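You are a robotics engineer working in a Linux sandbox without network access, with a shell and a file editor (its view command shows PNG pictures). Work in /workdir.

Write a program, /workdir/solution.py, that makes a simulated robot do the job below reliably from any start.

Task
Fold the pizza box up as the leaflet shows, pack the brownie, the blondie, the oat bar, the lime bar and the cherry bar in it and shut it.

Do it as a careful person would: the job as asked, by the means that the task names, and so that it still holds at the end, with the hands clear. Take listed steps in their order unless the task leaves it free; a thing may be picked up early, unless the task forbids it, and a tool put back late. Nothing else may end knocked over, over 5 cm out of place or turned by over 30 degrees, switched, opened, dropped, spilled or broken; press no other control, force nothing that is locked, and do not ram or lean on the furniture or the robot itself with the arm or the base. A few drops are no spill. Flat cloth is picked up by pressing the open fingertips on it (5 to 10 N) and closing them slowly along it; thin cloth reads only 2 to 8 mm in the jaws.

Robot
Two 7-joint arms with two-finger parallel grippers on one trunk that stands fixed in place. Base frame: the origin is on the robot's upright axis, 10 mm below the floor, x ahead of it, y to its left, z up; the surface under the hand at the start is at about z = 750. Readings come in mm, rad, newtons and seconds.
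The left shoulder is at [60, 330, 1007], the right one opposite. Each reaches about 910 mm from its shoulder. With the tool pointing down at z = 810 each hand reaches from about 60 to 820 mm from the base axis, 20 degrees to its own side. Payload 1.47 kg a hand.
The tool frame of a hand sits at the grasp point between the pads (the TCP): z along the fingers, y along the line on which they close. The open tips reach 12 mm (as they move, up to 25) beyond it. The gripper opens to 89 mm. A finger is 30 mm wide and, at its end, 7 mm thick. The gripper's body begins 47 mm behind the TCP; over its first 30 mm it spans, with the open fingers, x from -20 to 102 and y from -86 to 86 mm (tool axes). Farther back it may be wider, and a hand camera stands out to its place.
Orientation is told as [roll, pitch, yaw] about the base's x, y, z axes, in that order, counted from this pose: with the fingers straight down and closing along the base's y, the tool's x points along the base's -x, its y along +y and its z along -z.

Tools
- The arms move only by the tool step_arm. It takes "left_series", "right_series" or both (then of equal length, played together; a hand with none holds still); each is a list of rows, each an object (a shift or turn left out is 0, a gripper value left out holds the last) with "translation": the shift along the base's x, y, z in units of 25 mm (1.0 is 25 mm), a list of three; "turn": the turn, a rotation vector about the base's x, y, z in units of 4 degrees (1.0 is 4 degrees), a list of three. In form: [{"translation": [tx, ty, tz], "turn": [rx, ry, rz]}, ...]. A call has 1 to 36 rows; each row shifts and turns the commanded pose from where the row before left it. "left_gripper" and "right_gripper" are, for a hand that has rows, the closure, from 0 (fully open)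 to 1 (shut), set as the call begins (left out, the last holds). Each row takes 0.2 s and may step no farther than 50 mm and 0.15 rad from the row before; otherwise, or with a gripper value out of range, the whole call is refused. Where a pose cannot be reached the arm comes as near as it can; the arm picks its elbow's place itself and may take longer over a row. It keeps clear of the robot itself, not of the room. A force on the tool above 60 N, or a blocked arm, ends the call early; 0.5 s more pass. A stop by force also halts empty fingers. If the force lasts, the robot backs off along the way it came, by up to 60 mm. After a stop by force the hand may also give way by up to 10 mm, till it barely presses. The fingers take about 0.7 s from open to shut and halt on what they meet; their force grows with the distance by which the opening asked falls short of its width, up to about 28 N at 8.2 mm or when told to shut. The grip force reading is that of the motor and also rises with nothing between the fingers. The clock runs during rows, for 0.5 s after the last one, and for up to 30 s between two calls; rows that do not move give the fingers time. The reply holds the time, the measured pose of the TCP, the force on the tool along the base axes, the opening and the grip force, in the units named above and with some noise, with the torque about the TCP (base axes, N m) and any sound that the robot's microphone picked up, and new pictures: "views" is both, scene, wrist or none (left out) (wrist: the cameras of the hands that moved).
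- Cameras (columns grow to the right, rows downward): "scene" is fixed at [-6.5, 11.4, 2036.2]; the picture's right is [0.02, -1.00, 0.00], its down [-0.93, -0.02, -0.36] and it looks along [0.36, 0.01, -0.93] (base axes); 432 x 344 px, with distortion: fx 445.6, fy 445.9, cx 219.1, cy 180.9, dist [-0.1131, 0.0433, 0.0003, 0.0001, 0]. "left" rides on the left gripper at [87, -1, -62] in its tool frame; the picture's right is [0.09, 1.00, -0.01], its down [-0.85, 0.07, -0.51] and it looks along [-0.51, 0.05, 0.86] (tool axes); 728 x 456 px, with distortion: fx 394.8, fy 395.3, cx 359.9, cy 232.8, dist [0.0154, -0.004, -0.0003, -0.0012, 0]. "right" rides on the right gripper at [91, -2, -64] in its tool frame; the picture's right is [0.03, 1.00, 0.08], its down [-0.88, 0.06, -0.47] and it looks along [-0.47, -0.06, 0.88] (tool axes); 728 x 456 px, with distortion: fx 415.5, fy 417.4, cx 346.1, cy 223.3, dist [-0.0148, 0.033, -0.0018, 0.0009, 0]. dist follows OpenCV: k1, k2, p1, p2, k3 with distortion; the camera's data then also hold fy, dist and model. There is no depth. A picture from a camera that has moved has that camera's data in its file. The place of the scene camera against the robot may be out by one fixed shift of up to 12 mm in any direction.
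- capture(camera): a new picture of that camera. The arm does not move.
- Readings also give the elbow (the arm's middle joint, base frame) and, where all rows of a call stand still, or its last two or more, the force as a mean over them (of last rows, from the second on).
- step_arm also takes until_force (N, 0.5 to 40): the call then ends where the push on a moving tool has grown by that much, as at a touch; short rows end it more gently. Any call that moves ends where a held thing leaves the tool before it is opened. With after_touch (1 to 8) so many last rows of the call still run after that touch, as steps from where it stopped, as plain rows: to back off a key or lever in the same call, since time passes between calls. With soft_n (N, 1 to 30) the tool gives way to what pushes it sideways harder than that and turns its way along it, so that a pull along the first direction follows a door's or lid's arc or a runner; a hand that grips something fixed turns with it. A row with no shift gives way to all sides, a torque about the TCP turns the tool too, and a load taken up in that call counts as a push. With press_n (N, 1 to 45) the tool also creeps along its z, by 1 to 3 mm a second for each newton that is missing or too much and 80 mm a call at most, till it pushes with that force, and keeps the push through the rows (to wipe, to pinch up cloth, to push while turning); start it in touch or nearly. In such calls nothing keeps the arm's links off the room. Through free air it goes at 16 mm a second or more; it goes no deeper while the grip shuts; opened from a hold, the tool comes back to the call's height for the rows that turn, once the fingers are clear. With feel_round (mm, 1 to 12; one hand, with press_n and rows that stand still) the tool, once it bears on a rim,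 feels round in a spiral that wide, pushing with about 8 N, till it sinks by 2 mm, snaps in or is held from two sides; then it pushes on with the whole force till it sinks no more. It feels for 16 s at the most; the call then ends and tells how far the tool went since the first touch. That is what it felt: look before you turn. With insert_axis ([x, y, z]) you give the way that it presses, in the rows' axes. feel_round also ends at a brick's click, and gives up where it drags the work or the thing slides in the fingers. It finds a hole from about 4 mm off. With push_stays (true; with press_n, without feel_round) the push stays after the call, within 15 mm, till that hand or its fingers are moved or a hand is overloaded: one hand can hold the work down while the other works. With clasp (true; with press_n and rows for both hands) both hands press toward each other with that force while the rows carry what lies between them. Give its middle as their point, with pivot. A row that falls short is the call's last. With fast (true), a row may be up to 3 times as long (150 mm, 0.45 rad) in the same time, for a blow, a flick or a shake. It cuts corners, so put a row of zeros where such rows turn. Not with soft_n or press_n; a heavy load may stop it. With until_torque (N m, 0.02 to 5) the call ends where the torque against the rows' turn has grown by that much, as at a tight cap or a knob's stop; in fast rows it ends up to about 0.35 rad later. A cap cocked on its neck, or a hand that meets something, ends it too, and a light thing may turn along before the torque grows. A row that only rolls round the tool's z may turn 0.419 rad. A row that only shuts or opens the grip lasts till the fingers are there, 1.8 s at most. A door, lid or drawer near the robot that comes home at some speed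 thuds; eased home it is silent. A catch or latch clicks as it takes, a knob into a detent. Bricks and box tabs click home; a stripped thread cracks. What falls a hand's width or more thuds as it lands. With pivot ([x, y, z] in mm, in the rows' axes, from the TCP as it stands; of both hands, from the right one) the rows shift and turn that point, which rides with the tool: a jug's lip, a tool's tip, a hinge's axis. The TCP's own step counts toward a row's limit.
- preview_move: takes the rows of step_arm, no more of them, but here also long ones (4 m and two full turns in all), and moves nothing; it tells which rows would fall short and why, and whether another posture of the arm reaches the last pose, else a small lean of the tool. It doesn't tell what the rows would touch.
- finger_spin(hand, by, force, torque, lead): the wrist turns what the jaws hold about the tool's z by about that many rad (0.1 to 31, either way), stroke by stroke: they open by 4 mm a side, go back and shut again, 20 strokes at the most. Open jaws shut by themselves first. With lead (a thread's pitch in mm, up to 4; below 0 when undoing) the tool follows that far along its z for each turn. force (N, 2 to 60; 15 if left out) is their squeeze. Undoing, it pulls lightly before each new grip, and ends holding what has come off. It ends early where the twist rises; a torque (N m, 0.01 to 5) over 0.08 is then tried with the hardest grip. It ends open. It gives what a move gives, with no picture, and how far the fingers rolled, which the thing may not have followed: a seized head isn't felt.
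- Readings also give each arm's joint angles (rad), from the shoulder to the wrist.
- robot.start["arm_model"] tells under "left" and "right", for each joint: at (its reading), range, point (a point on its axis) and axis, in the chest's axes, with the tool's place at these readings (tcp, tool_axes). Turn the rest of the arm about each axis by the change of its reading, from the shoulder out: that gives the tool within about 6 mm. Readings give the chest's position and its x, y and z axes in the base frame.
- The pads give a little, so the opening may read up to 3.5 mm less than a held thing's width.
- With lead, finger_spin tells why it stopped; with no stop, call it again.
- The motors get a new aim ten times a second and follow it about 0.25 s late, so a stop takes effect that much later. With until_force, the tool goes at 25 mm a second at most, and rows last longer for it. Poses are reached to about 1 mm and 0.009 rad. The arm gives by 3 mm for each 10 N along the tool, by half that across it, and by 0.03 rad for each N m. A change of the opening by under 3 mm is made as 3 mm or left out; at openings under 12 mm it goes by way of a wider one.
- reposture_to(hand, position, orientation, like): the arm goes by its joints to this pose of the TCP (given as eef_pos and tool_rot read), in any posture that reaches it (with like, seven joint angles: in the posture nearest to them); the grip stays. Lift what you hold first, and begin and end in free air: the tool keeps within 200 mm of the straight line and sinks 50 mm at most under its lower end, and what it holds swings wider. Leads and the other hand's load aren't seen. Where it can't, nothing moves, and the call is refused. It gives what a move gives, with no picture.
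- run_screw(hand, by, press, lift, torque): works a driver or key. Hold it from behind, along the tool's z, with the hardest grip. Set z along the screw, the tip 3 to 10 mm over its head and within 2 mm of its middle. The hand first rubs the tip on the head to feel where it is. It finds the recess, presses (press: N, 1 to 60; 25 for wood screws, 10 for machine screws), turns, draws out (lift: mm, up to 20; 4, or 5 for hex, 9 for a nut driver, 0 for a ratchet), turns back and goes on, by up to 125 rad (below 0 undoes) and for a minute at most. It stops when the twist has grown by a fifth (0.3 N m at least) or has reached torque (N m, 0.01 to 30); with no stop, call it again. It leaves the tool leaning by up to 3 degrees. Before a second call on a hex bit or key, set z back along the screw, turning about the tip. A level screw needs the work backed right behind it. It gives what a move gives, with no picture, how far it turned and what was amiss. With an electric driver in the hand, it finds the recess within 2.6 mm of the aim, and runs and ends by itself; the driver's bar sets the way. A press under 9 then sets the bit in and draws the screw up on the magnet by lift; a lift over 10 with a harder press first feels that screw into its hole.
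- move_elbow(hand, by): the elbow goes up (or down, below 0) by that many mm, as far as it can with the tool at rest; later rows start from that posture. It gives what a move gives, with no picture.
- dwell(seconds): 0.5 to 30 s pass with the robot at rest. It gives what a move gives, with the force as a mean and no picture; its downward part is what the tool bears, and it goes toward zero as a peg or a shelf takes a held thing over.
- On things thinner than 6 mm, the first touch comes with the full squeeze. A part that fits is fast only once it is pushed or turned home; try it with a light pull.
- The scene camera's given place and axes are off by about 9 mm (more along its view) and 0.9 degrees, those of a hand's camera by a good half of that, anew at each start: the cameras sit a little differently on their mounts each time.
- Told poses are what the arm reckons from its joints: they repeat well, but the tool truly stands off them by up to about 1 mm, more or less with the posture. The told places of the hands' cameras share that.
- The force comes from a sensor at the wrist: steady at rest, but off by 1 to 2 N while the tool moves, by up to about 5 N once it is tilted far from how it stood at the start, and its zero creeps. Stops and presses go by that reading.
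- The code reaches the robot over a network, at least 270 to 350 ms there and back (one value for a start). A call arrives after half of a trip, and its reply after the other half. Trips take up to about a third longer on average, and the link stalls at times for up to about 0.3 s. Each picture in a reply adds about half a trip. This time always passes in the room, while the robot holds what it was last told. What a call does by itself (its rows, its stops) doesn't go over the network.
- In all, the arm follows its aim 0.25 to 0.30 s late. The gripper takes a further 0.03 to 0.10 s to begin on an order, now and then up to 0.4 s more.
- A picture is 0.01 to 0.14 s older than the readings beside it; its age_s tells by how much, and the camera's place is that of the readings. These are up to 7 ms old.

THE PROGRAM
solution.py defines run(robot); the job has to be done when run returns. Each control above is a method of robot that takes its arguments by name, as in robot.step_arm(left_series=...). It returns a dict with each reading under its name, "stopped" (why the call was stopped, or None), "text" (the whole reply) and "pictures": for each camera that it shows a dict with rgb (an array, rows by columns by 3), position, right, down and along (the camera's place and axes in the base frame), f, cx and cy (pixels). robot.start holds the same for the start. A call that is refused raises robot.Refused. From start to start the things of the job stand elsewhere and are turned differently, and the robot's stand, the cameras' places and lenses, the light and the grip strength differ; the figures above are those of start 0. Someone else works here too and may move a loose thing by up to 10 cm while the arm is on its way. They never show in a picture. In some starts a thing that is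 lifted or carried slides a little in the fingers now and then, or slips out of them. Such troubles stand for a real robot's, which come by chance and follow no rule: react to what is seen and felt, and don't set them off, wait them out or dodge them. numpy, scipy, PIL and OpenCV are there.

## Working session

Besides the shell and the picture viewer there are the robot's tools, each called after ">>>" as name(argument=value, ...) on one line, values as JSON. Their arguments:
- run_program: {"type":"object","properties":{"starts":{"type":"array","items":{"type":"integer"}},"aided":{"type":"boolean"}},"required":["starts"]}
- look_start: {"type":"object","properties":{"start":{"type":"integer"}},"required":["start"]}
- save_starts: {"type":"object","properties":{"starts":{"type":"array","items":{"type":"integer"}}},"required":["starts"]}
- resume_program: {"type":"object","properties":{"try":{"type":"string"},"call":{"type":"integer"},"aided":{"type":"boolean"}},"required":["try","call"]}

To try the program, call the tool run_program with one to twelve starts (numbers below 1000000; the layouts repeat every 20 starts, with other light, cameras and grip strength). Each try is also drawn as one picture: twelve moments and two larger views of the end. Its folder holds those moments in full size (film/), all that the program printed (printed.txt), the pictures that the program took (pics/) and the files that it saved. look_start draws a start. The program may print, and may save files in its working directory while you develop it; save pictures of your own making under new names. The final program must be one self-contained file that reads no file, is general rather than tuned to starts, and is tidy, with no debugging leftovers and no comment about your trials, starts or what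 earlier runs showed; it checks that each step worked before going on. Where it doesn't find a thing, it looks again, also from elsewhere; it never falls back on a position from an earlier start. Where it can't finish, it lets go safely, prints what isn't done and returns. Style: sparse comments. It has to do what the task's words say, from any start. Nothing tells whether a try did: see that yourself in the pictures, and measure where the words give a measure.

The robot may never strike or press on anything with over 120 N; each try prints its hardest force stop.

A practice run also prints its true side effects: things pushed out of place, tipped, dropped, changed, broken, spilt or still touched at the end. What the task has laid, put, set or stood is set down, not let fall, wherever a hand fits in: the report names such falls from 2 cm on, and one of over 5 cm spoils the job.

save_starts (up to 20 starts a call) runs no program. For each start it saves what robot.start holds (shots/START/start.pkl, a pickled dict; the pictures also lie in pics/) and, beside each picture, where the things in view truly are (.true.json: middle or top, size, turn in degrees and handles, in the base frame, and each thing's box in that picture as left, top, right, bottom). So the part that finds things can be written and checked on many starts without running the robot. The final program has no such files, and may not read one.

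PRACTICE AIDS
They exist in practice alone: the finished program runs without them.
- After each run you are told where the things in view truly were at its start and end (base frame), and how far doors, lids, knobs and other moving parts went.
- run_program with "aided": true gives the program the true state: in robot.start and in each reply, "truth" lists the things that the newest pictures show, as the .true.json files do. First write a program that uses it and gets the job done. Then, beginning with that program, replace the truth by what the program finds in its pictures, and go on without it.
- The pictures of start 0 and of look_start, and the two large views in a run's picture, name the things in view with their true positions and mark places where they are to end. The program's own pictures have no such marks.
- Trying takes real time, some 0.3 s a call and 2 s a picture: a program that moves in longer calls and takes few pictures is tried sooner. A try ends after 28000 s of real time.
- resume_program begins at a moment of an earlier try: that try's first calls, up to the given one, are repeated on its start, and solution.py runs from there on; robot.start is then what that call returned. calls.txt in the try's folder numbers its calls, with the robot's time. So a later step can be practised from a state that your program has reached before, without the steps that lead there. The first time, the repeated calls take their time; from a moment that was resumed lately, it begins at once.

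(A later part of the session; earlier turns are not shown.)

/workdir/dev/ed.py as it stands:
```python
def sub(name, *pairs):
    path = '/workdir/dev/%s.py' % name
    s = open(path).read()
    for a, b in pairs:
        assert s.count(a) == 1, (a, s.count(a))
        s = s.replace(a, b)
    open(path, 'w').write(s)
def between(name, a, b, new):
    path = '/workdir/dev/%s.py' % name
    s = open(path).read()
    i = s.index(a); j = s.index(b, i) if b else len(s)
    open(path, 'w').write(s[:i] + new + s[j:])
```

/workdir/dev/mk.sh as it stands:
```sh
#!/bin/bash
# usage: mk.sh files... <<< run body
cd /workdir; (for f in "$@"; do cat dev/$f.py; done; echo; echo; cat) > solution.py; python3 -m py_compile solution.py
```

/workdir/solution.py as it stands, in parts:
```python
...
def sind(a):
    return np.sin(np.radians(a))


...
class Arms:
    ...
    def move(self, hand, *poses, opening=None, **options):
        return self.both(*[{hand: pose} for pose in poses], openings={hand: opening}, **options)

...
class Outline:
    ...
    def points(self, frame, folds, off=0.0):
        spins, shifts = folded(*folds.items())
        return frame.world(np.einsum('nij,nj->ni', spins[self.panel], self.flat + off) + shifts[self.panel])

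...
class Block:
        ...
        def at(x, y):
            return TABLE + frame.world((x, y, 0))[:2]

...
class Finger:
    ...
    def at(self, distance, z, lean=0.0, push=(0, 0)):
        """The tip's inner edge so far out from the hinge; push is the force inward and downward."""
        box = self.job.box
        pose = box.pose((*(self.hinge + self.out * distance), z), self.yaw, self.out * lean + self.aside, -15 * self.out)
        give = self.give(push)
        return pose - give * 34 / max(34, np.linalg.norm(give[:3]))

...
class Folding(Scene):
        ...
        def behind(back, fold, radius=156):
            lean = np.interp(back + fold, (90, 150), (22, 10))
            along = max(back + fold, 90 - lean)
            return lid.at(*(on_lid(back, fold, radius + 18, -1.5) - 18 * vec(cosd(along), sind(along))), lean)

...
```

```bash
cd /workdir && cat dev/core.py && cat dev/after_nudge.txt && cat dev/mka.sh
```

```text
from contextlib import suppress
from functools import lru_cache
from itertools import product

import cv2
import numpy as np
from scipy.optimize import least_squares
from scipy.spatial.transform import Rotation

HANDS = ('left', 'right')
DOWN = np.diag([-1.0, 1.0, -1.0])
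FULL_OPEN = 88.8
JOINT_GIVE = np.array([0.56, 0.95, 1.57, 1.41, 0.75, 1.03, 1.0]) * 1e-6  # rad per N mm


def vec(*a):
    return np.array(a, float)


def sind(a):
    return np.sin(np.radians(a))


def cosd(a):
    return np.cos(np.radians(a))


def turn(v):
    """Rotation matrix of a rotation vector in degrees."""
    return cv2.Rodrigues(np.radians(np.asarray(v, float)))[0]


def wrap(a, period=360.0):
    return (a + period / 2) % period - period / 2


# A pose is [x, y, z, lean_x, lean_y, yaw]: the TCP, where the tool's top leans to, and its unwrapped yaw.
def axes_of(pose):
    return turn([-pose[4], pose[3], 0]) @ turn([0, 0, pose[5]]) @ DOWN


def tip_reach(opening):
    return np.sqrt(55.0 ** 2 - (opening / 2 - 8.9) ** 2) - 30.1


class Failure(Exception):
    pass


class Frame:
    """Table frame at a thing; with mirror -1 its y axis is flipped."""

    def __init__(self, x, y, z, yaw, mirror=1):
        self.origin, self.yaw, self.mirror = vec(x, y, z), yaw, mirror
        self.axes = turn([0, 0, yaw]) @ np.diag([1.0, mirror, 1.0])

    def world(self, p):
        return np.asarray(p, float) @ self.axes.T + self.origin

    def local(self, p):
        return (np.asarray(p, float) - self.origin) @ self.axes

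    def pose(self, p, yaw=0.0, lean=(0, 0), off=(0, 0), opening=0.0):
        """Pose that puts a fingertip point at p; off is that point's offset, in this frame, for an upright tool."""
        lean = self.axes[:2, :2] @ lean
        arm = turn([-lean[1], lean[0], 0]) @ self.axes @ vec(*off, -tip_reach(opening))
        return vec(*(self.world(p) - arm), *lean, self.yaw + self.mirror * yaw)


class Arms:
    def __init__(self, robot):
        self.robot = robot
        self.last, self.level = robot.start, 750.0
        self.aim = {h: self.measured(h) for h in HANDS}

    def measured(self, hand):
        m = Rotation.from_euler('xyz', self.last[hand + '_tool_rot']).as_matrix()
        up = m[:, 2]
        lean = up[:2] / max(np.hypot(*up[:2]), 1e-9) * np.degrees(np.arctan2(np.hypot(*up[:2]), up[2]))
        flat = turn([lean[1], -lean[0], 0]) @ m
        middle = 140 if hand == 'left' else -140
        yaw = middle + wrap(np.degrees(np.arctan2(flat[1, 0], flat[0, 0])) - middle)
        return vec(*self.last[hand + '_eef_pos'], *lean, yaw)

    def force(self, hand):
        return vec(*self.last[hand + '_wrist_force'])

    def opening(self, hand):
        return self.last[hand + '_opening']

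    def tip(self, hand):
        pose = self.measured(hand)
        return pose[:3] + axes_of(pose)[:, 2] * tip_reach(self.opening(hand))

    def chain(self, hand, angles):
        """The joints' points and axes, the TCP and the tool's axes at these joint angles."""
        model = self.robot.start['arm_model'][hand]
        spin, shift, points, axes = np.eye(3), vec(*self.robot.start['chest position']), [], []
        for point, axis, at, now in zip(model['point'], model['axis'], model['at'], angles):
            points.append(spin @ point + shift)
            axes.append(spin @ axis)
            joint = turn(axes[-1] * np.degrees(now - at))
            spin, shift = joint @ spin, joint @ (shift - points[-1]) + points[-1]
        return np.array(points), np.array(axes), spin @ model['tcp'] + shift, spin @ np.transpose(model['tool_axes'])

    def give(self, hand, force):
        """How far a force on the fingertips moves the hand off its aim, as a pose difference."""
        points, axes, tcp, _ = self.chain(hand, self.last[hand + '_joint angles'])
        jacobian = np.hstack([np.cross(axes, tcp - points), axes]).T
        load = np.r_[force, np.cross(axes_of(self.aim[hand])[:, 2] * 22, force)]
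        d = jacobian @ (JOINT_GIVE * (load @ jacobian)) + load * vec(0.18, 0.18, 0.24, 3e-5, 3e-5, 3e-5)
        return vec(*d[:3], *np.degrees([d[4], -d[3], d[5]]))

    def play(self, paths, openings=None, touch=False, **options):
        """Runs equally long lists of poses, one row each. Tells whether a wanted touch ended them."""
        count = len(next(iter(paths.values())))
        for first in range(0, count, 36):
            args = dict(options)
            for hand, path in paths.items():
                rows = []
                for pose in path[first:first + 36]:
                    spin = Rotation.from_matrix(axes_of(pose) @ axes_of(self.aim[hand]).T).as_rotvec(degrees=True)
                    rows.append({'translation': ((pose[:3] - self.aim[hand][:3]) / 25).tolist(),
                                 'turn': (spin / 4).tolist()})
                    self.aim[hand] = pose
                args[hand + '_series'] = rows
                if openings and openings.get(hand) is not None:
                    args[hand + '_gripper'] = float(np.clip(1 - openings[hand] / FULL_OPEN, 0, 1))
            self.last = self.robot.step_arm(**args)
            short = [h for h in paths if h + ' hand out of reach' in self.last['text']]
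            self.aim.update({h: self.measured(h) for h in (HANDS if self.last['stopped'] else short)})
            if touch and self.last['stopped']:
                return True
            if self.last['stopped'] or short:
                raise Failure(self.last['stopped'] or 'a pose is out of reach')
        return False

    def move(self, hand, *poses, opening=None, **options):
        return self.both(*[{hand: pose} for pose in poses], openings={hand: opening}, **options)

    def grip(self, hand, opening):
        for _ in range(4):
            if not self.move(hand, self.aim[hand], opening=opening, touch=True):
                return self.last[hand + '_grasp_force']
        raise Failure(self.last['stopped'])

    def bear(self, hand, force):
        """Corrects the aim of a hand that presses down, so that it does so with this force."""
        here = self.measured(hand)
        lag = here - self.aim[hand] + self.give(hand, vec(0, 0, force - self.force(hand)[2]))
        self.move(hand, here - lag * 33 / max(33, np.linalg.norm(lag[:3])), step=5)

    def settle(self, *hands):
        """Takes the free hands' small offsets from their aims out of the moves that follow."""
        self.aim.update({hand: self.measured(hand) for hand in hands})

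    def both(self, *stations, step=40.0, openings=None, **options):
        """Moves both hands in step through stations, each a dict of poses."""
        paths, here = {h: [] for h in stations[0]}, dict(self.aim)
        for station in stations:
            d = {h: station[h] - here[h] for h in paths}
            n = max(1, *(int(np.ceil(max(np.linalg.norm(v[:3]) / step, np.linalg.norm(v[3:]) / 7.5))) for v in d.values()))
            for h in paths:
                paths[h] += [here[h] + d[h] * i / n for i in range(1, n + 1)]
            here = station
        for earliest in (0, 6) * ('left' in paths):
            row = self.elbow_pause([self.aim['left']] + paths['left'], earliest)
            if row is not None:
                if self.play({h: path[:row] for h, path in paths.items()}, openings, **options):
                    return True
                paths = {h: path[row:] for h, path in paths.items()}
                with suppress(self.robot.Refused):
                    self.reposture('left', self.aim['left'])
        return self.play(paths, openings, **options)

    def elbow_pause(self, path, earliest):
        """The row in free air at which the left elbow has to be drawn in, if the path would swing it toward the wall."""
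        q = vec(*self.last['left_joint angles'])
        free = [row for row, pose in enumerate(path) if pose[2] > self.level + 108 and row >= earliest]
        for i, pose in enumerate(path if free else ()):
            points, axes, tcp, tool = self.chain('left', q)
            miss = np.r_[pose[:3] - tcp, Rotation.from_matrix(axes_of(pose) @ tool.T).as_rotvec()]
            q += miss @ np.linalg.pinv(np.hstack([np.cross(axes, tcp - points), axes]))
            if self.chain('left', q)[0][3, 1] > points[0, 1] + 25:
                return min(free, key=lambda row: abs(row - i))
        return None

    def azimuth(self, hand, p):
        d = p[:2] - self.shoulder(hand)
        return np.degrees(np.arctan2(d[1], d[0]))

    def shoulder(self, hand):
        return self.chain(hand, [0])[0][0, :2]

    def park(self, poses, opening):
        """Goes to high poses and raises the elbows, which wander as the hands move."""
        self.both(poses, openings=dict.fromkeys(HANDS, opening))
        for hand in HANDS:
            if abs(self.last[hand + '_joint angles'][2]) > 0.1:
                with suppress(self.robot.Refused):
                    self.reposture(hand, poses[hand])

    def reposture(self, hand, pose):
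        """Goes to pose with the elbow up, and no farther left than the left shoulder."""
        s, azimuth = (-1 if hand == 'left' else 1), self.azimuth(hand, pose)

        def misses(q):
            points, _, tcp, tool = self.chain(hand, q)
            out = max(0, points[3, 1] - self.shoulder('left')[1])
            return np.r_[(tcp - pose[:3]) / 30, 10 * (tool - axes_of(pose)).ravel(), q[2], out / 20, (q - guess) / 50]

        guess = vec(s * np.radians(azimuth), 0, 0, 1.9, 0, 1.2, np.radians(s * (azimuth - pose[5])) - np.pi)
        like = least_squares(misses, guess).x
        angles = Rotation.from_matrix(axes_of(pose) @ DOWN).as_euler('xyz')
        self.last = self.robot.reposture_to(hand=hand, position=pose[:3].tolist(), orientation=angles.tolist(), like=like.tolist())
        self.aim[hand] = pose
class After(Dev):
    skip = True
    def regroup(self, *a):
        if not self.skip: super().regroup(*a)
    def approach(self, *a):
        if not self.skip: return super().approach(*a)
    def nudge(self, f):
        if not self.skip: super().nudge(f)
        self.skip = False
        self.note('nudged'); self.note('state', True)

def run(robot):
    j = After(robot); a = j.arms
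    m = a.measured('right')
    j.box = Frame(0, 0, 0, m[5] + 270)
    j.box.origin += m[:3] - j.from_front(0).at(100, 25, 4)[:3]
    a.level = j.box.origin[2]
    j.look(); G = true_frame(j.T); print('frame', G.local(j.box.origin), j.box.yaw - G.yaw, 'rear', G.local(a.tip('left')))
    try: j.swing_lid()
    except Failure as e: print(e)
    j.note('end', True)
    pickle.dump(REC, open('rec.pkl', 'wb'))
#!/bin/bash
cd /workdir; dev/mk.sh core model view see bars spot scene fold pack main dbg aid
```

```bash
cd /workdir && cat dev/fold.py | sed -n 1,330p
```

```text
SIDES = (('near', -1), ('far', 1))
CREASED, UPRIGHT = 8, 80
ROLL_X = -50


def both_of(part):
    return [f'{at} {part}' for at, _ in SIDES]


def on_lid(back, fold, along, depth):
    """y and z of a point so far along the lid and inward from it, at these angles of the back wall and the lid."""
    c, s = cosd(back + fold), sind(back + fold)
    return vec(FLOOR_Y, CARD / 2) + (LID_Y - FLOOR_Y) * vec(cosd(back), sind(back)) + along * vec(c, s) + depth * vec(-s, c)


class Finger:
    """Poses for a shut hand that works with its fingers' narrow side, on a line out from a hinge of the box."""

    def __init__(self, job, hand, hinge, out, yaw, length=0.0, aside=(0, 0)):
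        self.job, self.hand, self.length, self.yaw = job, hand, length, yaw
        self.hinge, self.out, self.aside = vec(*hinge), vec(*out), vec(*aside)

    def at(self, distance, z, lean=0.0, push=(0, 0)):
        """The tip's inner edge so far out from the hinge; push is the force inward and downward."""
        box = self.job.box
        pose = box.pose((*(self.hinge + self.out * distance), z), self.yaw, self.out * lean + self.aside, -15 * self.out)
        give = self.give(push)
        return pose - give * 34 / max(34, np.linalg.norm(give[:3]))

    def give(self, push):
        return self.job.arms.give(self.hand, self.job.box.axes @ vec(*self.out * push[0], push[1]))

    def beside(self, z):
        return self.at(self.length + 5, z)

    def on_edge(self, angle, force, down=0.0, lean=2.0):
        """Presses the panel's cut edge toward the hinge, so that friction carries it up to this angle."""
        c, s, lift = cosd(angle), sind(angle), 5 * min(1, angle / 9)
        return self.at(self.length * c + 1.5 * s, 1.5 + self.length * s - 1.5 * c, -min(2 + angle, lean),
                       (force * c + lift * s, force * s - lift * c + down))

    def on_face(self, angle, down=0.0):
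        """Pushes the raised panel from outside."""
        c, s, radius = cosd(angle), sind(angle), self.length - 9.5
        if angle >= 90:
            return self.at(radius * c, 1.5 + radius * s, min((angle - 90) / 5, 8), (0, down))
        below, lean, push = (np.interp(angle, (12, 30, 50, 80), v) for v in ((8, 9, 12, 12), (2, 8, 6, 0), (15, 11, 5, 4)))
        return self.at(self.length * c + 1.5 * s, np.clip(self.length * s - below, 1.8, radius), lean, (push, 0))

    def sweep(self, start, end):
        return [self.on_face(t) for t in (12, 20, 30, 40, 50, 60, *range(75, 180, 15)) if start <= t <= end]

    def push(self):
        """The force with which the hand pushes inward and downward."""
        force = self.job.arms.force(self.hand) @ self.job.box.axes
        return vec(force[:2] @ self.out, force[2])


class Folding(Scene):
    top_is_creased = False

    def across(self, x, y, length=0.0):
        return Finger(self, self.front, (-x, y), (-1, 0), 0, length), Finger(self, self.rear, (x, y), (1, 0), 180, length)

    def from_front(self, y, length=0.0, x=0.0):
        return Finger(self, self.front, (x, y), (0, -1), -270, length)

    def from_inside(self):
        return Finger(self, self.front, (ROLL_X, 0), (0, 1), -270)

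    def from_rear(self, y, length=0.0, x=0.0):
        return Finger(self, self.rear, (x, y), (0, 1), 270, length)

    def together(self, fingers, poses, **options):
        paths = {finger.hand: poses(finger) for finger in fingers}
        return self.arms.both(*[dict(zip(paths, station)) for station in zip(*paths.values())], **options)

    def hover(self, fingers, *names, z=90):
        self.approach(lambda: {finger.hand: finger.beside(z) for finger in fingers}, *names)

    def inspect(self, *names):
        return self.approach(lambda: self.stations((0, -110, 130, -270), (0, 130, 130, 270)), *names)

    def lower(self, *fingers):
        """Brings the fingertips down beside the panels' edges."""
        self.together(fingers, lambda finger: [finger.beside(70), finger.beside(42)], step=20)
        self.together(fingers, lambda finger: [finger.beside(7)], until_force=6)
        self.arms.settle(*[finger.hand for finger in fingers])

    def press(self, finger, force, lean=10):
        z = CARD + 30 * sind(lean)
        self.arms.move(finger.hand, finger.at(0, 90, lean), finger.at(0, 60, lean))
        self.arms.move(finger.hand, finger.at(0, z + 7, lean), step=12)
        self.arms.move(finger.hand, finger.at(0, z, lean, (0, 0.7 * force)), step=5)
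        self.arms.bear(finger.hand, force)
        self.pin(finger.hand)

    def pin(self, hand):
        self.anchor = hand, self.box.local(self.arms.tip(hand))

    def follow(self):
        """Shifts the box's frame by as much as the finger that holds it down has been pushed aside."""
        hand, spot = self.anchor
        self.box.origin[:2] += (self.arms.tip(hand) - self.box.world(spot))[:2]

    def pry(self, panels, angle, force, holder=None):
        """Lifts flat panels by their edges and eases them back to where they rest, high enough for a finger to get under."""
        def station(t, share, down=0):
            poses = {panel.hand: panel.on_edge(t, share * force, down, lean) - share * sag[panel.hand] for panel in panels}
            return {**poses, holder.hand: rest - holder.give((share * force / 2, 0))} if holder else poses

        a, sag = self.arms, dict.fromkeys(HANDS, 0)
        self.together(panels, lambda panel: [panel.at(panel.length + 4, -1, -2), panel.on_edge(0, 0, 3), panel.on_edge(0, 5, 3)], step=4)
        rest, top, lean = (a.aim[holder.hand], 0.9, 2) if holder else (None, 27 / force, 7)
        a.both(station(0, 1, 3), step=4)
        sag = {h: (a.measured(h) - a.aim[h] - a.give(h, a.force(h))) * (0, 0, 1, 0, 0, 0) for h in HANDS}
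        self.note('loaded %s' % vec(sag[self.front][2], sag[self.rear][2]))
        a.both(*[station(t, np.interp(t, (12, 30), (1, top))) for t in [*np.linspace(0, angle, 17), angle, angle]],
               *[station(k * angle, top * np.interp(k, (0.45, 0.8), (0.45, 1))) for k in np.linspace(1, 0.45, 8)],
               station(0.42 * angle, 0), step=10)
        self.note('pry')
        self.together(panels, lambda panel: [panel.beside(8)], step=4)
        if holder:
            self.follow()

    def crease(self, part, x, y, length, angle):
        """Squeezes two flat panels up against each other. One that is creased already is stood up to back the other."""
        names, pair = both_of(part), self.across(x, y, length)
        self.hover(pair, *[name for name in names if self.folds[name]])
        creased = [panel for panel, name in zip(pair, names) if self.folds[name] > CREASED]
        if len(creased) == 2:
            return
        self.lower(*pair)
        for panel in creased:
            self.together(pair, lambda finger: [finger.at(length + 2, 0.5, -1)], step=3)
            self.arms.move(panel.hand, *panel.sweep(12, 90), step=3)
            panel.length = 2
        self.folds.update(dict.fromkeys(names, 5))
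        self.pry(pair, angle, min(46, *(32 / np.linalg.norm(panel.give((1, 0))[:3]) for panel in pair)))
        self.lift(*HANDS)
        self.hover(pair, *names)
        self.expect(names, CREASED)

    def fold_over(self, panel, holder, most, force):
        """Folds a raised panel far over and lets the crease set, since it springs back nearly half way."""
        a = self.arms
        a.both({holder.hand: holder.at(0, 120, 10), panel.hand: panel.at(panel.length + 7, 120, 3)})
        self.press(holder, 46)
        self.lower(panel)
        a.move(panel.hand, panel.at(panel.length + 6, 1.8, 2), *panel.sweep(12, 30), step=2)
        a.move(panel.hand, *panel.sweep(40, most - 5), panel.on_face(most, force), step=8)
        self.robot.dwell(seconds=3.5)
        self.note('flat')
        a.move(panel.hand, *panel.sweep(60, most - 5)[::-1], panel.at(30, 75), step=15)
        self.lift(*HANDS, z=120)

    def lift(self, *hands, z=90):
        a = self.arms
        here = {hand: a.measured(hand) for hand in hands}
        a.both(here, {hand: here[hand] + vec(0, 0, max(0, z - self.box.local(a.tip(hand))[2]), 0, 0, 0) for hand in hands})
        a.settle(*hands)

    def stations(self, front, rear):
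        return {self.front: self.box.pose(front[:3], front[3]), self.rear: self.box.pose(rear[:3], rear[3])}

    def regroup(self, front, rear):
        self.arms.park(self.stations(front, rear), 0)

    def glide(self, hold):
        """Moves the hands, in the poses that hold gives, along with the box to its goal."""
        start, frames, path = self.box, [], []
        for k in np.linspace(0, 1, int(apart(start, self.goal) / 20) + 2):
            self.box = Frame(*(start.origin + k * (self.goal.origin - start.origin)),
                             start.yaw + k * (self.goal.yaw - start.yaw), start.mirror)
            frames.append(self.box)
            path.append(hold())
        if self.arms.both(*path, touch=True, until_force=14):
            self.box = frames[np.argmin([np.linalg.norm(poses[self.front] - self.arms.aim[self.front]) for poses in path])]

    def slide_by_ends(self):
        ends = (Finger(self, self.front, (0, -192), (0, -1), -90), Finger(self, self.rear, (0, 351.5), (0, 1), 90))
        self.regroup((0, -90, 170, -90), (0, 250, 170, 90))
        self.hover(ends)
        self.lower(*ends)
        self.together(ends, lambda end: [end.at(4, 0.4, -2), end.at(0, 0.4, -2, (5, 0))], step=3)
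        self.glide(lambda: {end.hand: end.at(0, 0.4, -2, (5, 0)) for end in ends})
        self.together(ends, lambda end: [end.at(4, 1), end.at(5, 30)], step=8)
        self.hover(ends)

    def slide_by_wall(self):
        def hold(z=25):
            return {self.front: self.box.pose((-SIDE_X, -20, z), -270)}

        a = self.arms
        self.approach(lambda: {**hold(130), self.rear: self.box.pose((40, 170, 170), 270)})
        a.both(hold(62), openings={self.front: 30})
        a.both(hold(), until_force=5)
        a.grip(self.front, 0)
        self.glide(hold)
        a.grip(self.front, 30)
        a.both(hold(130))
        a.grip(self.front, 0)
        self.locate()

    def make_room(self):
        """Slides the box to where there is room to fold it, whenever it lies elsewhere."""
        for _ in range(3):
            if not self.goal or self.folds['back'] + self.folds['lid'] > 40 or apart(self.box, self.goal) < 14:
                return
            if self.front_is_flat():
                self.slide_by_ends()
            else:
                self.slide_by_wall()
        if apart(self.box, self.goal) > 40:
            raise Failure('the box does not follow the fingers')

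    def front_is_flat(self):
        return self.folds['front'] + self.folds['inner'] < 12

    def crease_sides(self, attempt):
        self.springy = both_of('side')
        self.regroup((-120, -110, 150, 0), (120, 170, 150, 180))
        self.crease('side', SIDE_X, 0, WALL, 46)

    def fold_sides(self, attempt):
        names, sides = both_of('side'), self.across(SIDE_X, 0, WALL)
        self.crease_sides(attempt)
        for (at, _), side, holder in zip(SIDES, sides, self.across(35, 0)[::-1]):
            self.fold_over(side, holder, 163, 27)
            self.folds.update({f'{at} side': 93, f'{at} front ear': -43, f'{at} back ear': -43})
        self.regroup((-130, -120, 130, -180), (60, 200, 130, 270))
        self.locate(*names)
        self.expect(names, UPRIGHT)
        self.folds.update(dict.fromkeys(names, 93))

    def turn_ear(self, hand, end, s):
        def pose(angle, z=9):
            normal = vec(s * cosd(angle), end * sind(angle))
            p = vec(s * SIDE_X, end * EAR_Y) + 40 * vec(-s * sind(angle), end * cosd(angle))
            return self.box.pose((*(p + 16.5 * normal), z), end * np.clip(90 + s * (angle - 90), 12, 225))

        a = self.arms
        a.move(hand, pose(-70, 75))
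        a.move(hand, pose(-70, 20), step=14)
        a.move(hand, pose(-50, 16), *[pose(t) for t in range(-30, 166, 15)], *[pose(172)] * 9)
        self.note('ear flat')
        a.move(hand, *[pose(t) for t in range(165, 74, -15)], pose(70, 75))

    def fold_ears(self, attempt):
        self.regroup((-130, -120, 130, -180), (60, 200, 130, 270))
        self.locate()
        for hand, holder, end, part in ((self.front, self.from_rear(65), -1, 'front ear'),
                                        (self.rear, self.from_front(-65), 1, 'back ear')):
            self.lift(hand)
            self.arms.move(hand, self.box.pose((-100, 170 * end, 90), 225 * end))
            self.press(holder, 40)
            for at, s in SIDES:
                self.turn_ear(hand, end, s)
                self.folds[f'{at} {part}'] = 95
        self.lift(self.front)
        self.regroup((0, -110, 130, -270), (0, 130, 130, 270))
        views, F = self.inspect()[:2], self.box
        for s, end in product((-1, 1), repeat=2):
            if contrast_across(views, F.world((45 * s, 86 * end, 45)), F.world((62 * s, 87 * end, 47)), 8 * F.axes[:, 1]) < 0.12:
                raise Failure('an ear is not folded in')

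    def square_sides(self):
        for _, s in SIDES[::-1]:
            self.arms.move(self.front, *[self.box.pose((s * x, -60, z), -270, off=(-6 * s, 0)) for x, z in (
                (108, 75), (108, 34), (92, 34), (86, 34), (86, 34), (100, 34), (100, 75))], step=20)
        self.folds.update(dict.fromkeys(both_of('side'), 92))

    def crease_front(self, attempt):
        """Creases the front wall by swinging the inner wall up."""
        a, hand, self.springy = self.arms, self.front, ['front']
        inner, wall, holder = self.from_front(TOP_Y, 53), self.from_front(-FLOOR_Y), self.from_rear(35)
        self.regroup((0, -110, 130, -270), (0, 130, 130, 270))
        if self.folds['front'] < 25:
            self.press(holder, 48)
            self.square_sides()
            self.hover([inner], z=100)
            self.pin(holder.hand)
            if self.front_is_flat():
                self.lower(inner)
                self.pry([inner], 44, 21, holder)
            arc = [wall.at(92 * cosd(t), 87 * sind(t), min(4 + t, 15)) for t in (4, 10, 16, 22, *range(30, 101, 10))]
            a.move(hand, wall.at(107, 5, 8), step=10)
            a.move(hand, *arc, *arc[-1:] * 8, step=10)
            self.note('raised')
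            a.move(hand, *arc[:3:-1], step=15)
            self.lift(*HANDS, z=130)
            self.folds.update(front=44, top=2, inner=18)
        self.inspect('front')
        self.expect(['front'], 25)

    def stand_front(self, wall):
        """Stands the front wall up with a finger below its top, and feels where it stops."""
        a = self.arms
        a.move(wall.hand, wall.at(90, 35, 20), wall.at(75, 20, 22), wall.at(45, 20, 22), step=12)
        a.move(wall.hand, *[wall.at(42 * cosd(t) + sind(t), 43 * sind(t), min(22, 50 - t / 2), (4, 0)) for t in range(40, 91, 10)],
               wall.at(1, 43, 5, (11, 0)), step=6)
        self.note('raised')
        self.box.origin += self.box.axes[:, 1] * (self.box.local(a.tip(wall.hand))[1] + 106.8)
        self.pin(self.rear)
        a.move(wall.hand, wall.at(1, 43, 5, (4, 0)))
        self.follow()
        self.note('raised')

    def bend_top(self):
        """Draws the finger over the wall's top, whose spring keeps the wall upright; a creased top is lower and softer."""
        a, hand, outside, inside = self.arms, self.front, self.from_front(0, x=ROLL_X), self.from_inside()
        if self.top_is_creased:
            a.move(hand, outside.at(94, 51, 20, (3, 0)), outside.at(90, 58, 22, (3, 0)), outside.at(76, 57.5, 20, (4, 4)), step=3)
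            self.note('over')
            a.move(hand, outside.at(72, 54.5, 5, (4, 18)), inside.at(-86, 52, 0, (-5, 20)), step=3)
            self.note('over')
            a.move(hand, inside.at(-78, 49.5, 0, (-4, 14)), inside.at(-67, 43, 0, (-3, 8)), step=2)
        else:
            a.move(hand, outside.at(93, 63, 2), outside.at(88, 65, 0, (3, 2)), step=5)
            self.note('over')
            a.move(hand, outside.at(84, 64, 0, (9, 7)), outside.at(79.5, 61, 0, (7, 10)), outside.at(76, 56, 0, (3, 14)), step=2)
            self.note('over')
            self.top_is_creased = True
            a.move(hand, inside.at(-80, 55, 0, (-3, 8)), inside.at(-59, 54.5, 0, (0, 4)), inside.at(-65, 53, 0, (0, 5)), step=4)
            a.move(hand, inside.at(-66, 45, 0, (0, 6)), step=3)
        self.note('over')

    def tuck_inner_wall(self):
```

```bash
cd /workdir && cat dev/fold.py | sed -n 330,620p; cat dev/main.py
```

```text
    def tuck_inner_wall(self):
        """Takes the inner wall down to the floor and holds its foot over the slots."""
        a, hand, inside = self.arms, self.front, self.from_inside()
        a.move(hand, *[inside.at(y, z, 0, (0, 6)) for y, z in ((-68, 37), (-69, 31), (-65, 21))], step=3)
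        self.note('over')
        if inside.push()[1] > 28:
            raise Failure('the inner wall sticks on the ears')
        a.move(hand, inside.at(-62, 8, 0, (0, 3)), inside.at(-58, 3, -2, (0, 3)), step=3)
        self.note('low')
        gap, push = np.inf, [inside.at(-66, 3, -1, (6, 0)), inside.at(-69, 3.5, -1, (10, 0)), inside.at(-80, 4, -1)]
        for _ in range(16):
            if a.move(hand, *push, step=1.5, touch=True):
                a.bear(self.rear, 42)
            self.follow()
            before, gap = gap, self.box.local(a.tip(hand))[1] + 68.3
            self.note('home')
            if gap < -4 or gap < 3 and before - gap < 1:
                break
            push = [inside.at(gap - 85, 4, -1, (min(42, inside.push()[0] + 5), 0))]
        if abs(gap) > 4:
            raise Failure('the inner wall did not reach its slots')
        self.pin(hand)
        a.move(hand, inside.at(gap - 83.3, CARD, -1, (9, 35)), step=3)
        self.note('home')

    def lock_front(self, attempt):
        a = self.arms
        wall, holder = self.from_front(-FLOOR_Y, x=ROLL_X), self.from_rear(35, x=ROLL_X)
        top = Finger(self, self.rear, (56, -111), (0, 1), 270, aside=(10, 0))
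        self.approach(lambda: {self.front: wall.at(90, 120), self.rear: holder.at(0, 120)}, 'front')
        self.press(holder, 44)
        if self.top_is_creased and self.folds['front'] > 72:
            a.move(self.front, wall.at(-56, 120), wall.at(-56, 60), step=15)
        else:
            self.stand_front(wall)
            self.bend_top()
        self.tuck_inner_wall()
        self.lift(self.rear)
        self.follow()
        a.move(self.rear, top.at(130, 100, 18), top.at(0, 85, 18), step=20)
        a.settle(self.rear)
        a.move(self.rear, top.at(0, 63, 18), top.at(0, 61, 18, (0, 35)), step=3)
        self.note('latched')
        a.bear(self.rear, 45)
        self.note('latched')
        off = np.r_[self.box.axes @ (0, 7, 4), 0, 0, 0]
        a.move(self.front, a.measured(self.front), *[a.measured(self.front) + off] * 4, step=5)
        self.note('latched')
        a.move(self.rear, top.at(0, 63, 18), top.at(0, 85, 18), top.at(130, 120, 18), step=12)
        a.move(self.front, a.aim[self.front] + 2 * off)
        self.lift(self.front, z=120)
        self.folds.update(front=90, top=90, inner=90)
        self.inspect('front')
        self.expect(['front'], 80)
        self.folds.update(front=90, top=90, inner=90)

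    def lid_height(self):
        return on_lid(self.folds['back'], self.folds['lid'], 212, 0)[1]

    def lift_by_wing(self):
        """Lifts the lid by the end of a creased wing, so that a finger fits under it afterwards."""
        x = WING_X + 27.5 * cosd(min(self.folds['far wing'], 55))
        a, back = self.arms, Finger(self, self.rear, (x, FLOOR_Y), (0, 1), 270, 210, (4, 0))
        self.lower(back)
        a.move(self.rear, back.at(213, 1.5, 3), back.at(204, 2, 4), back.at(201, 6, 12), back.at(198, 11, 20),
               back.at(195, 17, 22), step=2)
        arc = [back.at(195 * cosd(t), 180 * sind(t), 22) for t in (10, 20, 30, 42)]
        a.move(self.rear, *arc, *arc[-1:] * 7, step=10)
        self.note('wing up')
        a.move(self.rear, *arc[::-1], back.at(230, 25, 22), back.at(280, 70, 10), step=15)
        self.folds.update(back=8)

    def hoist(self, length):
        """Poses that lift the lid by its end, and stay under it whichever of its two hinges gives first."""
        lid, path = self.from_rear(LID_Y), ((13, 10, 22), (22, 13, 28), (30, 17, 34), (40, 20, 36), (55, 22, 35), (70, 22, 30))
        return [lid.at((length - under) * cosd(t), (length - under) * sind(t), lean) for t, under, lean in path]

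    def crease_wings(self, attempt):
        self.springy = ['back']
        self.regroup((-140, 40, 150, 0), (140, 280, 150, 180))
        self.crease('wing', WING_X, 240, 40, 42)

    def raise_back(self, attempt):
        """Stands the back wall up, which creases it, and lays the lid open again."""
        a, back, holder = self.arms, self.from_rear(FLOOR_Y, 280), self.from_front(-30, x=25)
        flat = not attempt or self.lid_height() < 25
        if flat and attempt:
            self.crease_wings(attempt)
        self.regroup((-100, 0, 130, -90), (110, 320, 130, 270))
        self.approach(lambda: self.stations((25, -50, 90, -270), (108, 322, 90, 270)))
        self.press(holder, 42, 6)
        if flat:
            self.lift_by_wing()
        self.hover([back], 'back', z=120)
        if self.lid_height() < 20:
            raise Failure('the lid lies too flat to get under it')
        arc = self.hoist(212) + [back.at(215 * cosd(t), 210 * sind(t), 22) for t in range(70, 111, 10)]
        a.move(self.rear, back.at(280, 50, 22))
        a.move(self.rear, back.at(275, 17, 22), back.at(249, 17, 22), arc[0], step=6)
        a.move(self.rear, *arc[1:], step=15)
        self.note('back')
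        a.move(self.rear, *arc[:2:-1], back.at(280, 150, 10), back.at(280, 250), step=25)
        self.folds = likeliest(self.look(), self.box, self.folds, 'back')
        self.note('rest %(back).0f %(lid).0f' % self.folds)
        creased = self.lid_height() > 90
        a.move(self.rear, back.at(140, 250))
        a.move(self.rear, *[back.at(215 * cosd(t) - 30, 7 + 215 * sind(t), 8) for t in (55, 45, 35, 25, 15, *[8] * 12)], step=20)
        self.note('lid down')
        a.move(self.rear, back.at(170, 130, 8), step=15)
        self.lift(self.front, z=110)
        self.folds.update(back=8, lid=2)
        if not creased:
            raise Failure('the back wall did not rise')

    def fold_flap(self, attempt):
        """Presses the lid down so that the flap lands on a leaning finger, which then folds it over."""
        a, flap, holder = self.arms, self.from_rear(FLAP_Y, 39), self.from_front(208)
        self.approach(lambda: {self.rear: flap.at(55, 130), self.front: holder.at(10, 130, 10)}, 'back')
        a.move(self.rear, flap.at(60, 60, 22))
        a.move(self.rear, flap.at(50, 20, 22), flap.at(32, 13, 22), step=8)
        self.note('die')
        a.move(self.front, holder.at(5, 60, 10), holder.at(0, 20, 10), step=8)
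        a.move(self.front, holder.at(0, 8.2, 10, (0, 34)), step=3)
        a.bear(self.front, 44)
        self.note('stamped')
        a.move(self.rear, *flap.sweep(30, 90), flap.on_face(98), step=8)
        self.robot.dwell(seconds=2)
        self.note('flap')
        a.move(self.rear, *flap.sweep(50, 90)[::-1], flap.at(35, 75), step=15)
        self.lift(self.rear, z=140)
        self.lift(self.front, z=140)
        self.folds.update(flap=54)
        self.regroup((-140, 100, 140, 0), (140, 280, 140, 180))
        self.hover(self.across(WING_X, 240, 40), 'back', 'flap', z=120)
        self.expect(['flap'], 35)

    def fold_wings(self, attempt):
        names, wings = both_of('wing'), self.across(WING_X, 240, 40)
        if attempt:
            self.regroup((-140, 100, 140, 0), (140, 280, 140, 180))
            self.hover(wings, 'back', z=120)
        for name, wing, holder in zip(names, wings, self.across(32, 240)[::-1]):
            self.fold_over(wing, holder, 170, 10)
            self.folds[name] = 101
        self.regroup((-100, -20, 150, -90), (60, 200, 150, 240))
        self.inspect('back', *names)
        self.expect(names, UPRIGHT)
        self.folds.update(dict.fromkeys(names, 101))

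    def nudge(self, finger):
        """Feels for the front wall, or pushes the box a little by it; its place is then known better than by sight."""
        a = self.arms
        a.move(finger.hand, finger.at(106, 58, 27), finger.at(102, 28, 27), step=15)
        free = finger.push()[0]
        for y in range(94, 85, -2):
            a.move(finger.hand, finger.at(y, 28, 27), step=3)
            if finger.push()[0] > free + 3:
                break
        self.box.origin += self.box.axes[:, 1] * (self.box.local(a.tip(finger.hand))[1] + 106.6)
        self.note('nudged')
        a.move(finger.hand, finger.at(104, 28, 27))

    def swing_lid(self):
        """One hand swings the lid over and stands on its hinge, the other tucks the flap in, whose spring keeps it shut."""
        a, lid, guide = self.arms, self.from_rear(0), self.from_front(0)

        def behind(back, fold, radius=135):
            return lid.at(*on_lid(back, fold, radius, -1.5), np.interp(back + fold, (90, 150), (22, 10)))

        def on_top(gape, radius, lean, force):
            return lid.at(*on_lid(90, 90 - gape, radius, -1.5), lean, (2, force))

        def rock(*gapes):
            a.move(self.rear, *[on_top(t, 22, t, 0) + shift for t in gapes])

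        self.regroup((-100, -60, 200, -90), (130, 240, 200, 200))
        self.regroup((0, -110, 150, -270), (0, 360, 150, 270))
        self.approach(lambda: {self.front: guide.at(84, 110, 20), self.rear: lid.at(350, 120)}, 'lid')
        self.nudge(guide)
        a.move(self.front, guide.at(100, 66, 20), guide.at(85, 66, 20), guide.at(85, 60, 20), step=15)
        a.settle(self.front)
        a.move(self.front, guide.at(85, 54, 20, (0, 25)), step=4)
        a.move(self.rear, lid.at(350, 50, 22))
        a.move(self.rear, lid.at(335, 15, 22), lid.at(304, 15, 22), self.hoist(173)[0], step=6)
        self.note('under')
        a.move(self.rear, *self.hoist(173)[1:], *[behind(b, 12) for b in (60, 70, 80, 89)], behind(90, 22),
               *[behind(90, t, 60 / sind(t)) for t in (30, 40, 50)], step=15)
        self.note('lid 50')
        a.both({self.front: guide.at(86, 55, 30, (0, 7)), self.rear: on_top(32, 65, 10, 2)}, step=4)
        a.move(self.rear, on_top(28, 40, 17, 4), on_top(26, 22, 23, 7), on_top(23, 22, 23, 15), step=4)
        self.note('ridge')
        a.both({self.front: guide.at(104, 58, 28), self.rear: on_top(20, 22, 20, 30)}, step=7)
        if abs(self.box.local(a.tip(self.rear))[2] - 53) > 6:
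            raise Failure('the finger missed the hinge of the lid')
        a.bear(self.rear, 40)
        self.note('ridge')
        self.nudge(guide)
        shift = a.aim[self.rear] - on_top(20, 22, 20, 0)
        for deeper in (0, 2.5, 5):
            a.move(self.front, guide.at(122, 58, 12), guide.at(120, 66, -6), step=12)
            a.move(self.front, guide.at(104, 67, -6), guide.at(92, 57, -4, (3, 0)), step=4)
            self.note('half')
            a.move(self.front, guide.at(79 - deeper, 54 + deeper / 2, 2 + 2 * deeper, (4, 0)), step=4)
            self.note('in')
            rock(18, 15, 12, 9, 6)
            self.note('gape 6')
            a.move(self.front, guide.at(100, 62, 2), guide.at(130, 90, 2), step=10)
            self.note('away')
            rock(3, 0, -3, -6)
            if self.box.local(a.tip(self.rear))[2] < 53.5:
                break
            rock(0, 6, 12, 16, 20)
        else:
            raise Failure('the flap does not go in')
        self.robot.dwell(seconds=4)
        self.note('home')
        a.move(self.rear, on_top(-3, 22, -6, 10), on_top(0, 22, -6, 0), lid.at(70, 70), step=3)
        self.note('off')
        self.folds.update(back=88, lid=94)
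        self.lift(self.rear, z=250)

    def lid_is_open(self):
        return self.folds['back'] + self.folds['lid'] < 165

    def shut_lid(self, attempt):
        a, self.springy = self.arms, ['lid']
        if self.lid_is_open():
            self.swing_lid()
        else:
            self.regroup((0, -110, 150, -270), (0, 200, 250, 270))
        a.move(self.front, *[self.box.pose((0, y, z), -270) for y, z in ((-130, 110), (-55, 110), (-55, 75))], step=20)
        touched = a.move(self.front, self.box.pose((0, -55, 38), -270), step=2, touch=True, until_force=4)
        height = self.box.local(a.tip(self.front))[2]
        self.note('pressed')
        self.lift(self.front, z=130)
        self.approach(lambda: self.stations((0, -150, 200, -270), (0, 200, 260, 270)), 'lid')
        if self.lid_is_open() or not touched or height > WALL + 6:
            raise Failure('the lid is not flush with the walls')


STEPS = [('find the box', 'survey'), ('crease the sides', 'crease_sides'), ('fold the sides up', 'fold_sides'),
         ('fold the ears in', 'fold_ears'), ('fold the front wall up', 'crease_front'), ('lock the inner wall', 'lock_front'),
         ('crease the wings', 'crease_wings'), ('fold the back wall up', 'raise_back'),
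         ('fold the flap in', 'fold_flap'), ('fold the wings in', 'fold_wings'),
         *[(f'pack bar {i + 1}', 'pack_bar') for i in range(BARS)], ('shut the lid', 'shut_lid')]
ATTEMPTS = 5


def carry_out(job, title, step):
    for attempt in range(ATTEMPTS):
        try:
            if attempt:
                job.recover(attempt)
            job.make_room()
            getattr(job, step)(attempt)
            return True
        except (Failure, job.robot.Refused) as error:
            print(f'{title}: {error}')
    return False


def run(robot):
    job = Job(robot)
    for i, (title, step) in enumerate(STEPS):
        if not carry_out(job, title, step):
            job.withdraw()
            print('Not done:', ', '.join(title for title, _ in STEPS[i:]))
            return
    print('The box is folded, packed and shut.')
```

```bash
cd /workdir && python3 - <<'E'
import sys; sys.path.insert(0,'dev')
from ed import *
sub('core',
 ("def both(self, *stations, step=40.0, openings=None, **options):", "def both(self, *stations, step=40.0, openings=None, swing=25, **options):"),
 ("row = self.elbow_pause([self.aim['left']] + paths['left'], earliest)", "row = self.elbow_pause([self.aim['left']] + paths['left'], earliest, swing)"),
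 ("def elbow_pause(self, path, earliest):", "def elbow_pause(self, path, earliest, swing):"),
 ("> points[0, 1] + 25:", "> points[0, 1] + swing:"))
sub('fold',
 ("a.move(self.rear, *arc[1:], step=15)", "a.move(self.rear, *arc[1:], step=15, swing=50)"),
 ("a.move(self.rear, *arc[:2:-1], back.at(280, 150, 10), back.at(280, 250), step=25)", "a.move(self.rear, *arc[:2:-1], back.at(280, 150, 10), back.at(280, 250), step=25, swing=50)"),
 ("*[behind(90, t, 60 / sind(t)) for t in (30, 40, 50)], step=15)", "*[behind(90, t, 60 / sind(t)) for t in (30, 40, 50)], step=15, swing=50)"))
E
sed -i "s/j.from_front(0).at(100, 25, 4)/j.from_front(0).at(100, 25, 4)/" dev/after_nudge.txt
dev/mka.sh < dev/after_nudge.txt; python3 -c "import ast;ast.parse(open('solution.py').read())"
```

```text
(no output)
```

>>> resume_program(try="113_start106", call=504, aided=true)

```text
start 106: the program ran to its end; ended at 1167 s after 49 calls; force stops 0; side effects: none; picture: runs/117_start106/film.png
truly, at the start (base frame, mm): pizza box middle [460.0, -27.0, 734.0], turned 0.0 degrees; brownie middle [668.0, -16.0, 755.0], turned -3.0 degrees; pizza box inside top [460.0, -25.0, 736.0], turned 0.0 degrees; blondie middle [692.0, -168.0, 755.0], turned 16.0 degrees; oat bar middle [666.0, 146.0, 755.0], turned 142.0 degrees; lime bar middle [681.0, 62.0, 756.0], turned 172.0 degrees; cherry bar middle [694.0, -77.0, 756.0], turned 20.0 degrees; pizza box right lid wing middle [563.0, 202.0, 734.0], turned to 0.0 degrees (shut 90.0, open 0.0); pizza box lid flap middle [463.0, 305.0, 734.0], turned to 0.0 degrees (shut 90.0, open 0.0); pizza box lid middle [462.0, 199.0, 734.0], turned to 0.0 degrees (shut 90.0, open 0.0); pizza box wall top middle [459.0, -170.0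, 734.0], turned to -0.0 degrees (shut 90.0, open 0.0); pizza box front wall middle [459.0, -143.0, 734.0], turned to -0.0 degrees (shut 90.0, open 0.0); pizza box inner wall middle [459.0, -197.0, 734.0], turned to 0.0 degrees (shut 90.0, open 0.0); pizza box left front ear middle [349.0, -144.0, 734.0], turned to -0.0 degrees (shut 90.0, open 0.0); pizza box right back ear middle [572.0, 87.0, 734.0], turned to 0.0 degrees (shut 90.0, open 0.0); pizza box right front ear middle [570.0, -145.0, 734.0], turned to -0.0 degrees (shut 90.0, open 0.0)
truly, at the end (base frame, mm): pizza box middle [427.0, -29.0, 734.0], turned 4.0 degrees; pizza box wall top middle [434.0, -117.0, 782.0], turned to 94.1 degrees (shut 90.0, open 0.0); pizza box front wall middle [434.0, -121.0, 758.0], turned to 89.4 degrees (shut 90.0, open 0.0); pizza box inner wall middle [434.0, -113.0, 758.0], turned to 85.0 degrees (shut 90.0, open 0.0); pizza box lid flap middle [433.0, -109.0, 756.0], turned to 85.0 degrees (shut 90.0, open 0.0); pizza box lid middle [427.0, -22.0, 779.0], turned to 94.6 degrees (shut 90.0, open 0.0); pizza box left lid wing middle [348.0, -31.0, 760.0], turned to 99.4 degrees (shut 90.0, open 0.0); pizza box left side middle [342.0, -36.0, 758.0], turned to 91.1 degrees (shut 90.0, open 0.0); pizza box right lid wing middle [506.0, -18.0, 760.0], turned to 99.3 degrees (shut 90.0, open 0.0); pizza box right side middle [513.0, -22.0, 758.0], turned to 91.3 degrees (shut 90.0, open 0.0); pizza box back wall middle [420.0, 63.0, 758.0], turned to 87.5 degrees (shut 90.0, open 0.0); marble slab middle [678.0, -3.0, 738.0], turned -87.0 degrees; pulp strainer middle [410.0, -476.0, 745.0], turned -91.0 degrees; drip dish middle [309.0, -557.0, 741.0], turned -141.0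 degrees; spouted juice bowl middle [593.0, -582.0, 763.0], turned -73.0 degrees
truly, parts that move: pizza box right lid wing turns from 90 (shut) to 0 (open) degrees: 0 at the start, 0 to 100.1 on the way, 99.3 at the end; pizza box lid flap turns from 90 (shut) to 0 (open) degrees: 0 at the start, 0 to 94.2 on the way, 85 at the end; pizza box lid turns from 90 (shut) to 0 (open) degrees: 0 at the start, 0 to 94.6 on the way, 94.6 at the end; pizza box wall top turns from 90 (shut) to 0 (open) degrees: -0 at the start, -0 to 94.2 on the way, 94.1 at the end; pizza box front wall turns from 90 (shut) to 0 (open) degrees: -0 at the start, -0 to 90.4 on the way, 89.4 at the end; pizza box inner wall turns from 90 (shut) to 0 (open) degrees: 0 at the start, 0 to 85 on the way, 85 at the end; pizza box left front ear turns from 90 (shut) to 0 (open) degrees: -0 at the start, -0 to -0 on the way, -0 at the end; pizza box right back ear turns from 90 (shut) to 0 (open) degrees: 0 at the start, 0 to 94.6 on the way, 89.4 at the end
```

>>> resume_program(try="113_start104", call=551, aided=true)

```text
start 104: the program ran to its end; ended at 1226 s after 21 calls; force stops 0; side effects: bake box lid is still touched; picture: runs/118_start104/film.png
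truly, at the start (base frame, mm): pizza box middle [467.0, -139.0, 741.0], turned 6.0 degrees; brownie middle [702.0, 136.0, 762.0], turned -11.0 degrees; pizza box inside top [467.0, -137.0, 742.0], turned 6.0 degrees; blondie middle [706.0, -161.0, 762.0], turned -38.0 degrees; oat bar middle [693.0, -96.0, 762.0], turned 16.0 degrees; lime bar middle [695.0, -16.0, 762.0], turned 156.0 degrees; cherry bar middle [703.0, 58.0, 762.0], turned 120.0 degrees; pizza box left front ear middle [370.0, -267.0, 741.0], turned to -0.0 degrees (shut 90.0, open 0.0); pizza box front wall middle [480.0, -254.0, 741.0], turned to -0.0 degrees (shut 90.0, open 0.0); pizza box left side middle [357.0, -150.0, 741.0], turned to 0.0 degrees (shut 90.0, open 0.0); pizza box wall top middle [482.0, -281.0, 741.0], turned to -0.0 degrees (shut 90.0, open 0.0); pizza box inner wall middle [485.0, -308.0, 741.0], turned to 0.0 degrees (shut 90.0, open 0.0); pizza box left lid wing middle [343.0, 79.0, 741.0], turned to 0.0 degrees (shut 90.0, open 0.0); pizza box lid middle [443.0, 86.0, 741.0], turned to 0.0 degrees (shut 90.0, open 0.0); pizza box lid flap middle [432.0, 192.0, 741.0], turned to 0.0 degrees (shut 90.0, open 0.0); pizza box right front ear middle [590.0, -244.0, 741.0], turned to -0.0 degrees (shut 90.0, open 0.0)
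truly, at the end (base frame, mm): pizza box middle [421.0, -37.0, 741.0], turned 2.0 degrees; pizza box lid middle [419.0, 16.0, 798.0], turned to 127.5 degrees (shut 90.0, open 0.0); pizza box wall top middle [424.0, -126.0, 789.0], turned to 93.9 degrees (shut 90.0, open 0.0); pizza box back wall middle [417.0, 75.0, 753.0], turned to 30.0 degrees (shut 90.0, open 0.0); pizza box front wall middle [424.0, -129.0, 765.0], turned to 89.4 degrees (shut 90.0, open 0.0); pizza box inner wall middle [423.0, -122.0, 765.0], turned to 85.2 degrees (shut 90.0, open 0.0); pizza box lid flap middle [422.0, -81.0, 821.0], turned to 52.8 degrees (shut 90.0, open 0.0); pizza box left lid wing middle [343.0, 3.0, 783.0], turned to 107.2 degrees (shut 90.0, open 0.0); pizza box left back ear middle [336.0, 21.0, 765.0], turned to 172.0 degrees (shut 90.0, open 0.0); pizza box right lid wing middle [495.0, 8.0, 783.0], turned to 107.9 degrees (shut 90.0, open 0.0); pizza box right back ear middle [501.0, 27.0, 765.0], turned to 172.0 degrees (shut 90.0, open 0.0); pizza box left side middle [334.0, -40.0, 765.0], turned to 89.7 degrees (shut 90.0, open 0.0); pizza box right side middle [507.0, -35.0, 765.0], turned to 89.9 degrees (shut 90.0, open 0.0); marble slab middle [700.0, -6.0, 745.0], turned -88.0 degrees; pulp strainer middle [440.0, -488.0, 753.0], turned -63.0 degrees; spouted juice bowl middle [616.0, -502.0, 768.0], turned -99.0 degrees
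truly, parts that move: pizza box left front ear turns from 90 (shut) to 0 (open) degrees: -0 at the start, -0 to -0 on the way, -0 at the end; pizza box front wall turns from 90 (shut) to 0 (open) degrees: -0 at the start, -0 to 89.9 on the way, 89.4 at the end; pizza box left side turns from 90 (shut) to 0 (open) degrees: 0 at the start, 0 to 91.1 on the way, 89.7 at the end; pizza box wall top turns from 90 (shut) to 0 (open) degrees: -0 at the start, -0 to 93.9 on the way, 93.9 at the end; pizza box inner wall turns from 90 (shut) to 0 (open) degrees: 0 at the start, 0 to 85.2 on the way, 85.2 at the end; pizza box left lid wing turns from 90 (shut) to 0 (open) degrees: 0 at the start, 0 to 107.2 on the way, 107.2 at the end; pizza box lid turns from 90 (shut) to 0 (open) degrees: 0 at the start, 0 to 127.5 on the way, 127.5 at the end; pizza box lid flap turns from 90 (shut) to 0 (open) degrees: 0 at the start, 0 to 52.8 on the way, 52.8 at the end
```

```bash
cd /workdir && for r in 117_start106 118_start104; do echo == $r; cat runs/$r/printed.txt | tail -3 | cut -c1-200; cat runs/$r/log.txt | cut -c1-200 | sed 's/  */ /g'; done
```

```text
== 117_start106
frame [ 0.4 -1. -0.3] -0.11233624549572596 rear [ 3.2 357.8 119.6]
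 nudged (array([ 0.4, -1. ]), np.float64(-0.1))
 state [ -0.1 -115. 24. ] F[1 1 0] Ls=91 Rs=91 fw=89 wt=94 iw=85 lid=5 Lw=100 Rw=100 fl=51 
 under [ -2.9 -99.5 47.4] F[-1 0 24] [ 0. 312.3 30.8] F[-1 0 0] 
 lid 50 [ -2.8 -99.6 47.3] F[-1 1 24] Rbe=95 bw=91 lid=49 
 ridge [ -1.6 -99.9 45.6] F[1 0 4] [-0.6 84.3 56. ] F[-2 -2 20] Lbe=92 Rbe=92 bw=85 lid=72 
 ridge [ -0.5 -118. 51. ] F[1 1 0] [-0.5 83.6 54.9] F[-1 -3 38] Lbe=89 Rbe=89 lid=76 
 nudged (array([-0.1, -0.4]), np.float64(-0.3))
 nudged (array([-0.1, -0.8]), np.float64(-0.3))
 state [ -0.4 -117.8 21.1] F[1 1 0] [-0.7 82.8 55.2] F[ 0 -2 39] 
 half [ -0.7 -105.8 58.1] F[ 2 -2 0] [-0.6 83.4 55.2] F[-1 0 39] fl=76 
 in [ -0.2 -92.5 53.4] F[ 1 -2 0] [-0.5 83.7 55.4] F[-1 1 40] fl=94 
 gape 6 [ -0.2 -93.7 53. ] F[ 2 -4 0] [-0.8 82.3 52. ] F[ 1 1 35] bw=87 lid=87 fl=91 
 away [-1. 82.2 51.6] F[ 1 -1 34] lid=89 
 home [-1.4 81.6 50.4] F[ 2 4 36] lid=94 fl=85 
 off [ 0.5 84.9 71.1] F[-1 0 0] 
 end 
== 118_start104
frame [ 0.1 -0. 0.5] 0.11662748878302409 rear [ -0.2 357.6 120.6]
 nudged (array([ 0.1, -0. ]), np.float64(0.1))
 state [ 0. -115. 24.] F[0 0 0] Ls=91 Rs=91 fw=89 wt=94 iw=85 lid=8 Lw=100 Rw=100 fl=52 
 under [ -2.3 -101.2 46.6] F[-2 -1 21] [ 0.1 312.7 30.7] F[ 1 1 -1] lid=18 
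 lid 50 [ -2.2 -101.3 46.5] F[-1 -1 20] Lbe=167 Rbe=166 lid=127 Lw=106 Rw=107 
 ridge [ -1. -100.9 44.8] F[ 0 -1 3] [-2.3 87.2 49.5] F[1 2 8] Lbe=172 bw=25 
the finger missed the hinge of the lid
 end [ 0.1 -117.9 51.8] F[0 1 0] [-3.5 87.9 46.7] F[ 2 2 15] Rbe=172 bw=30 
```

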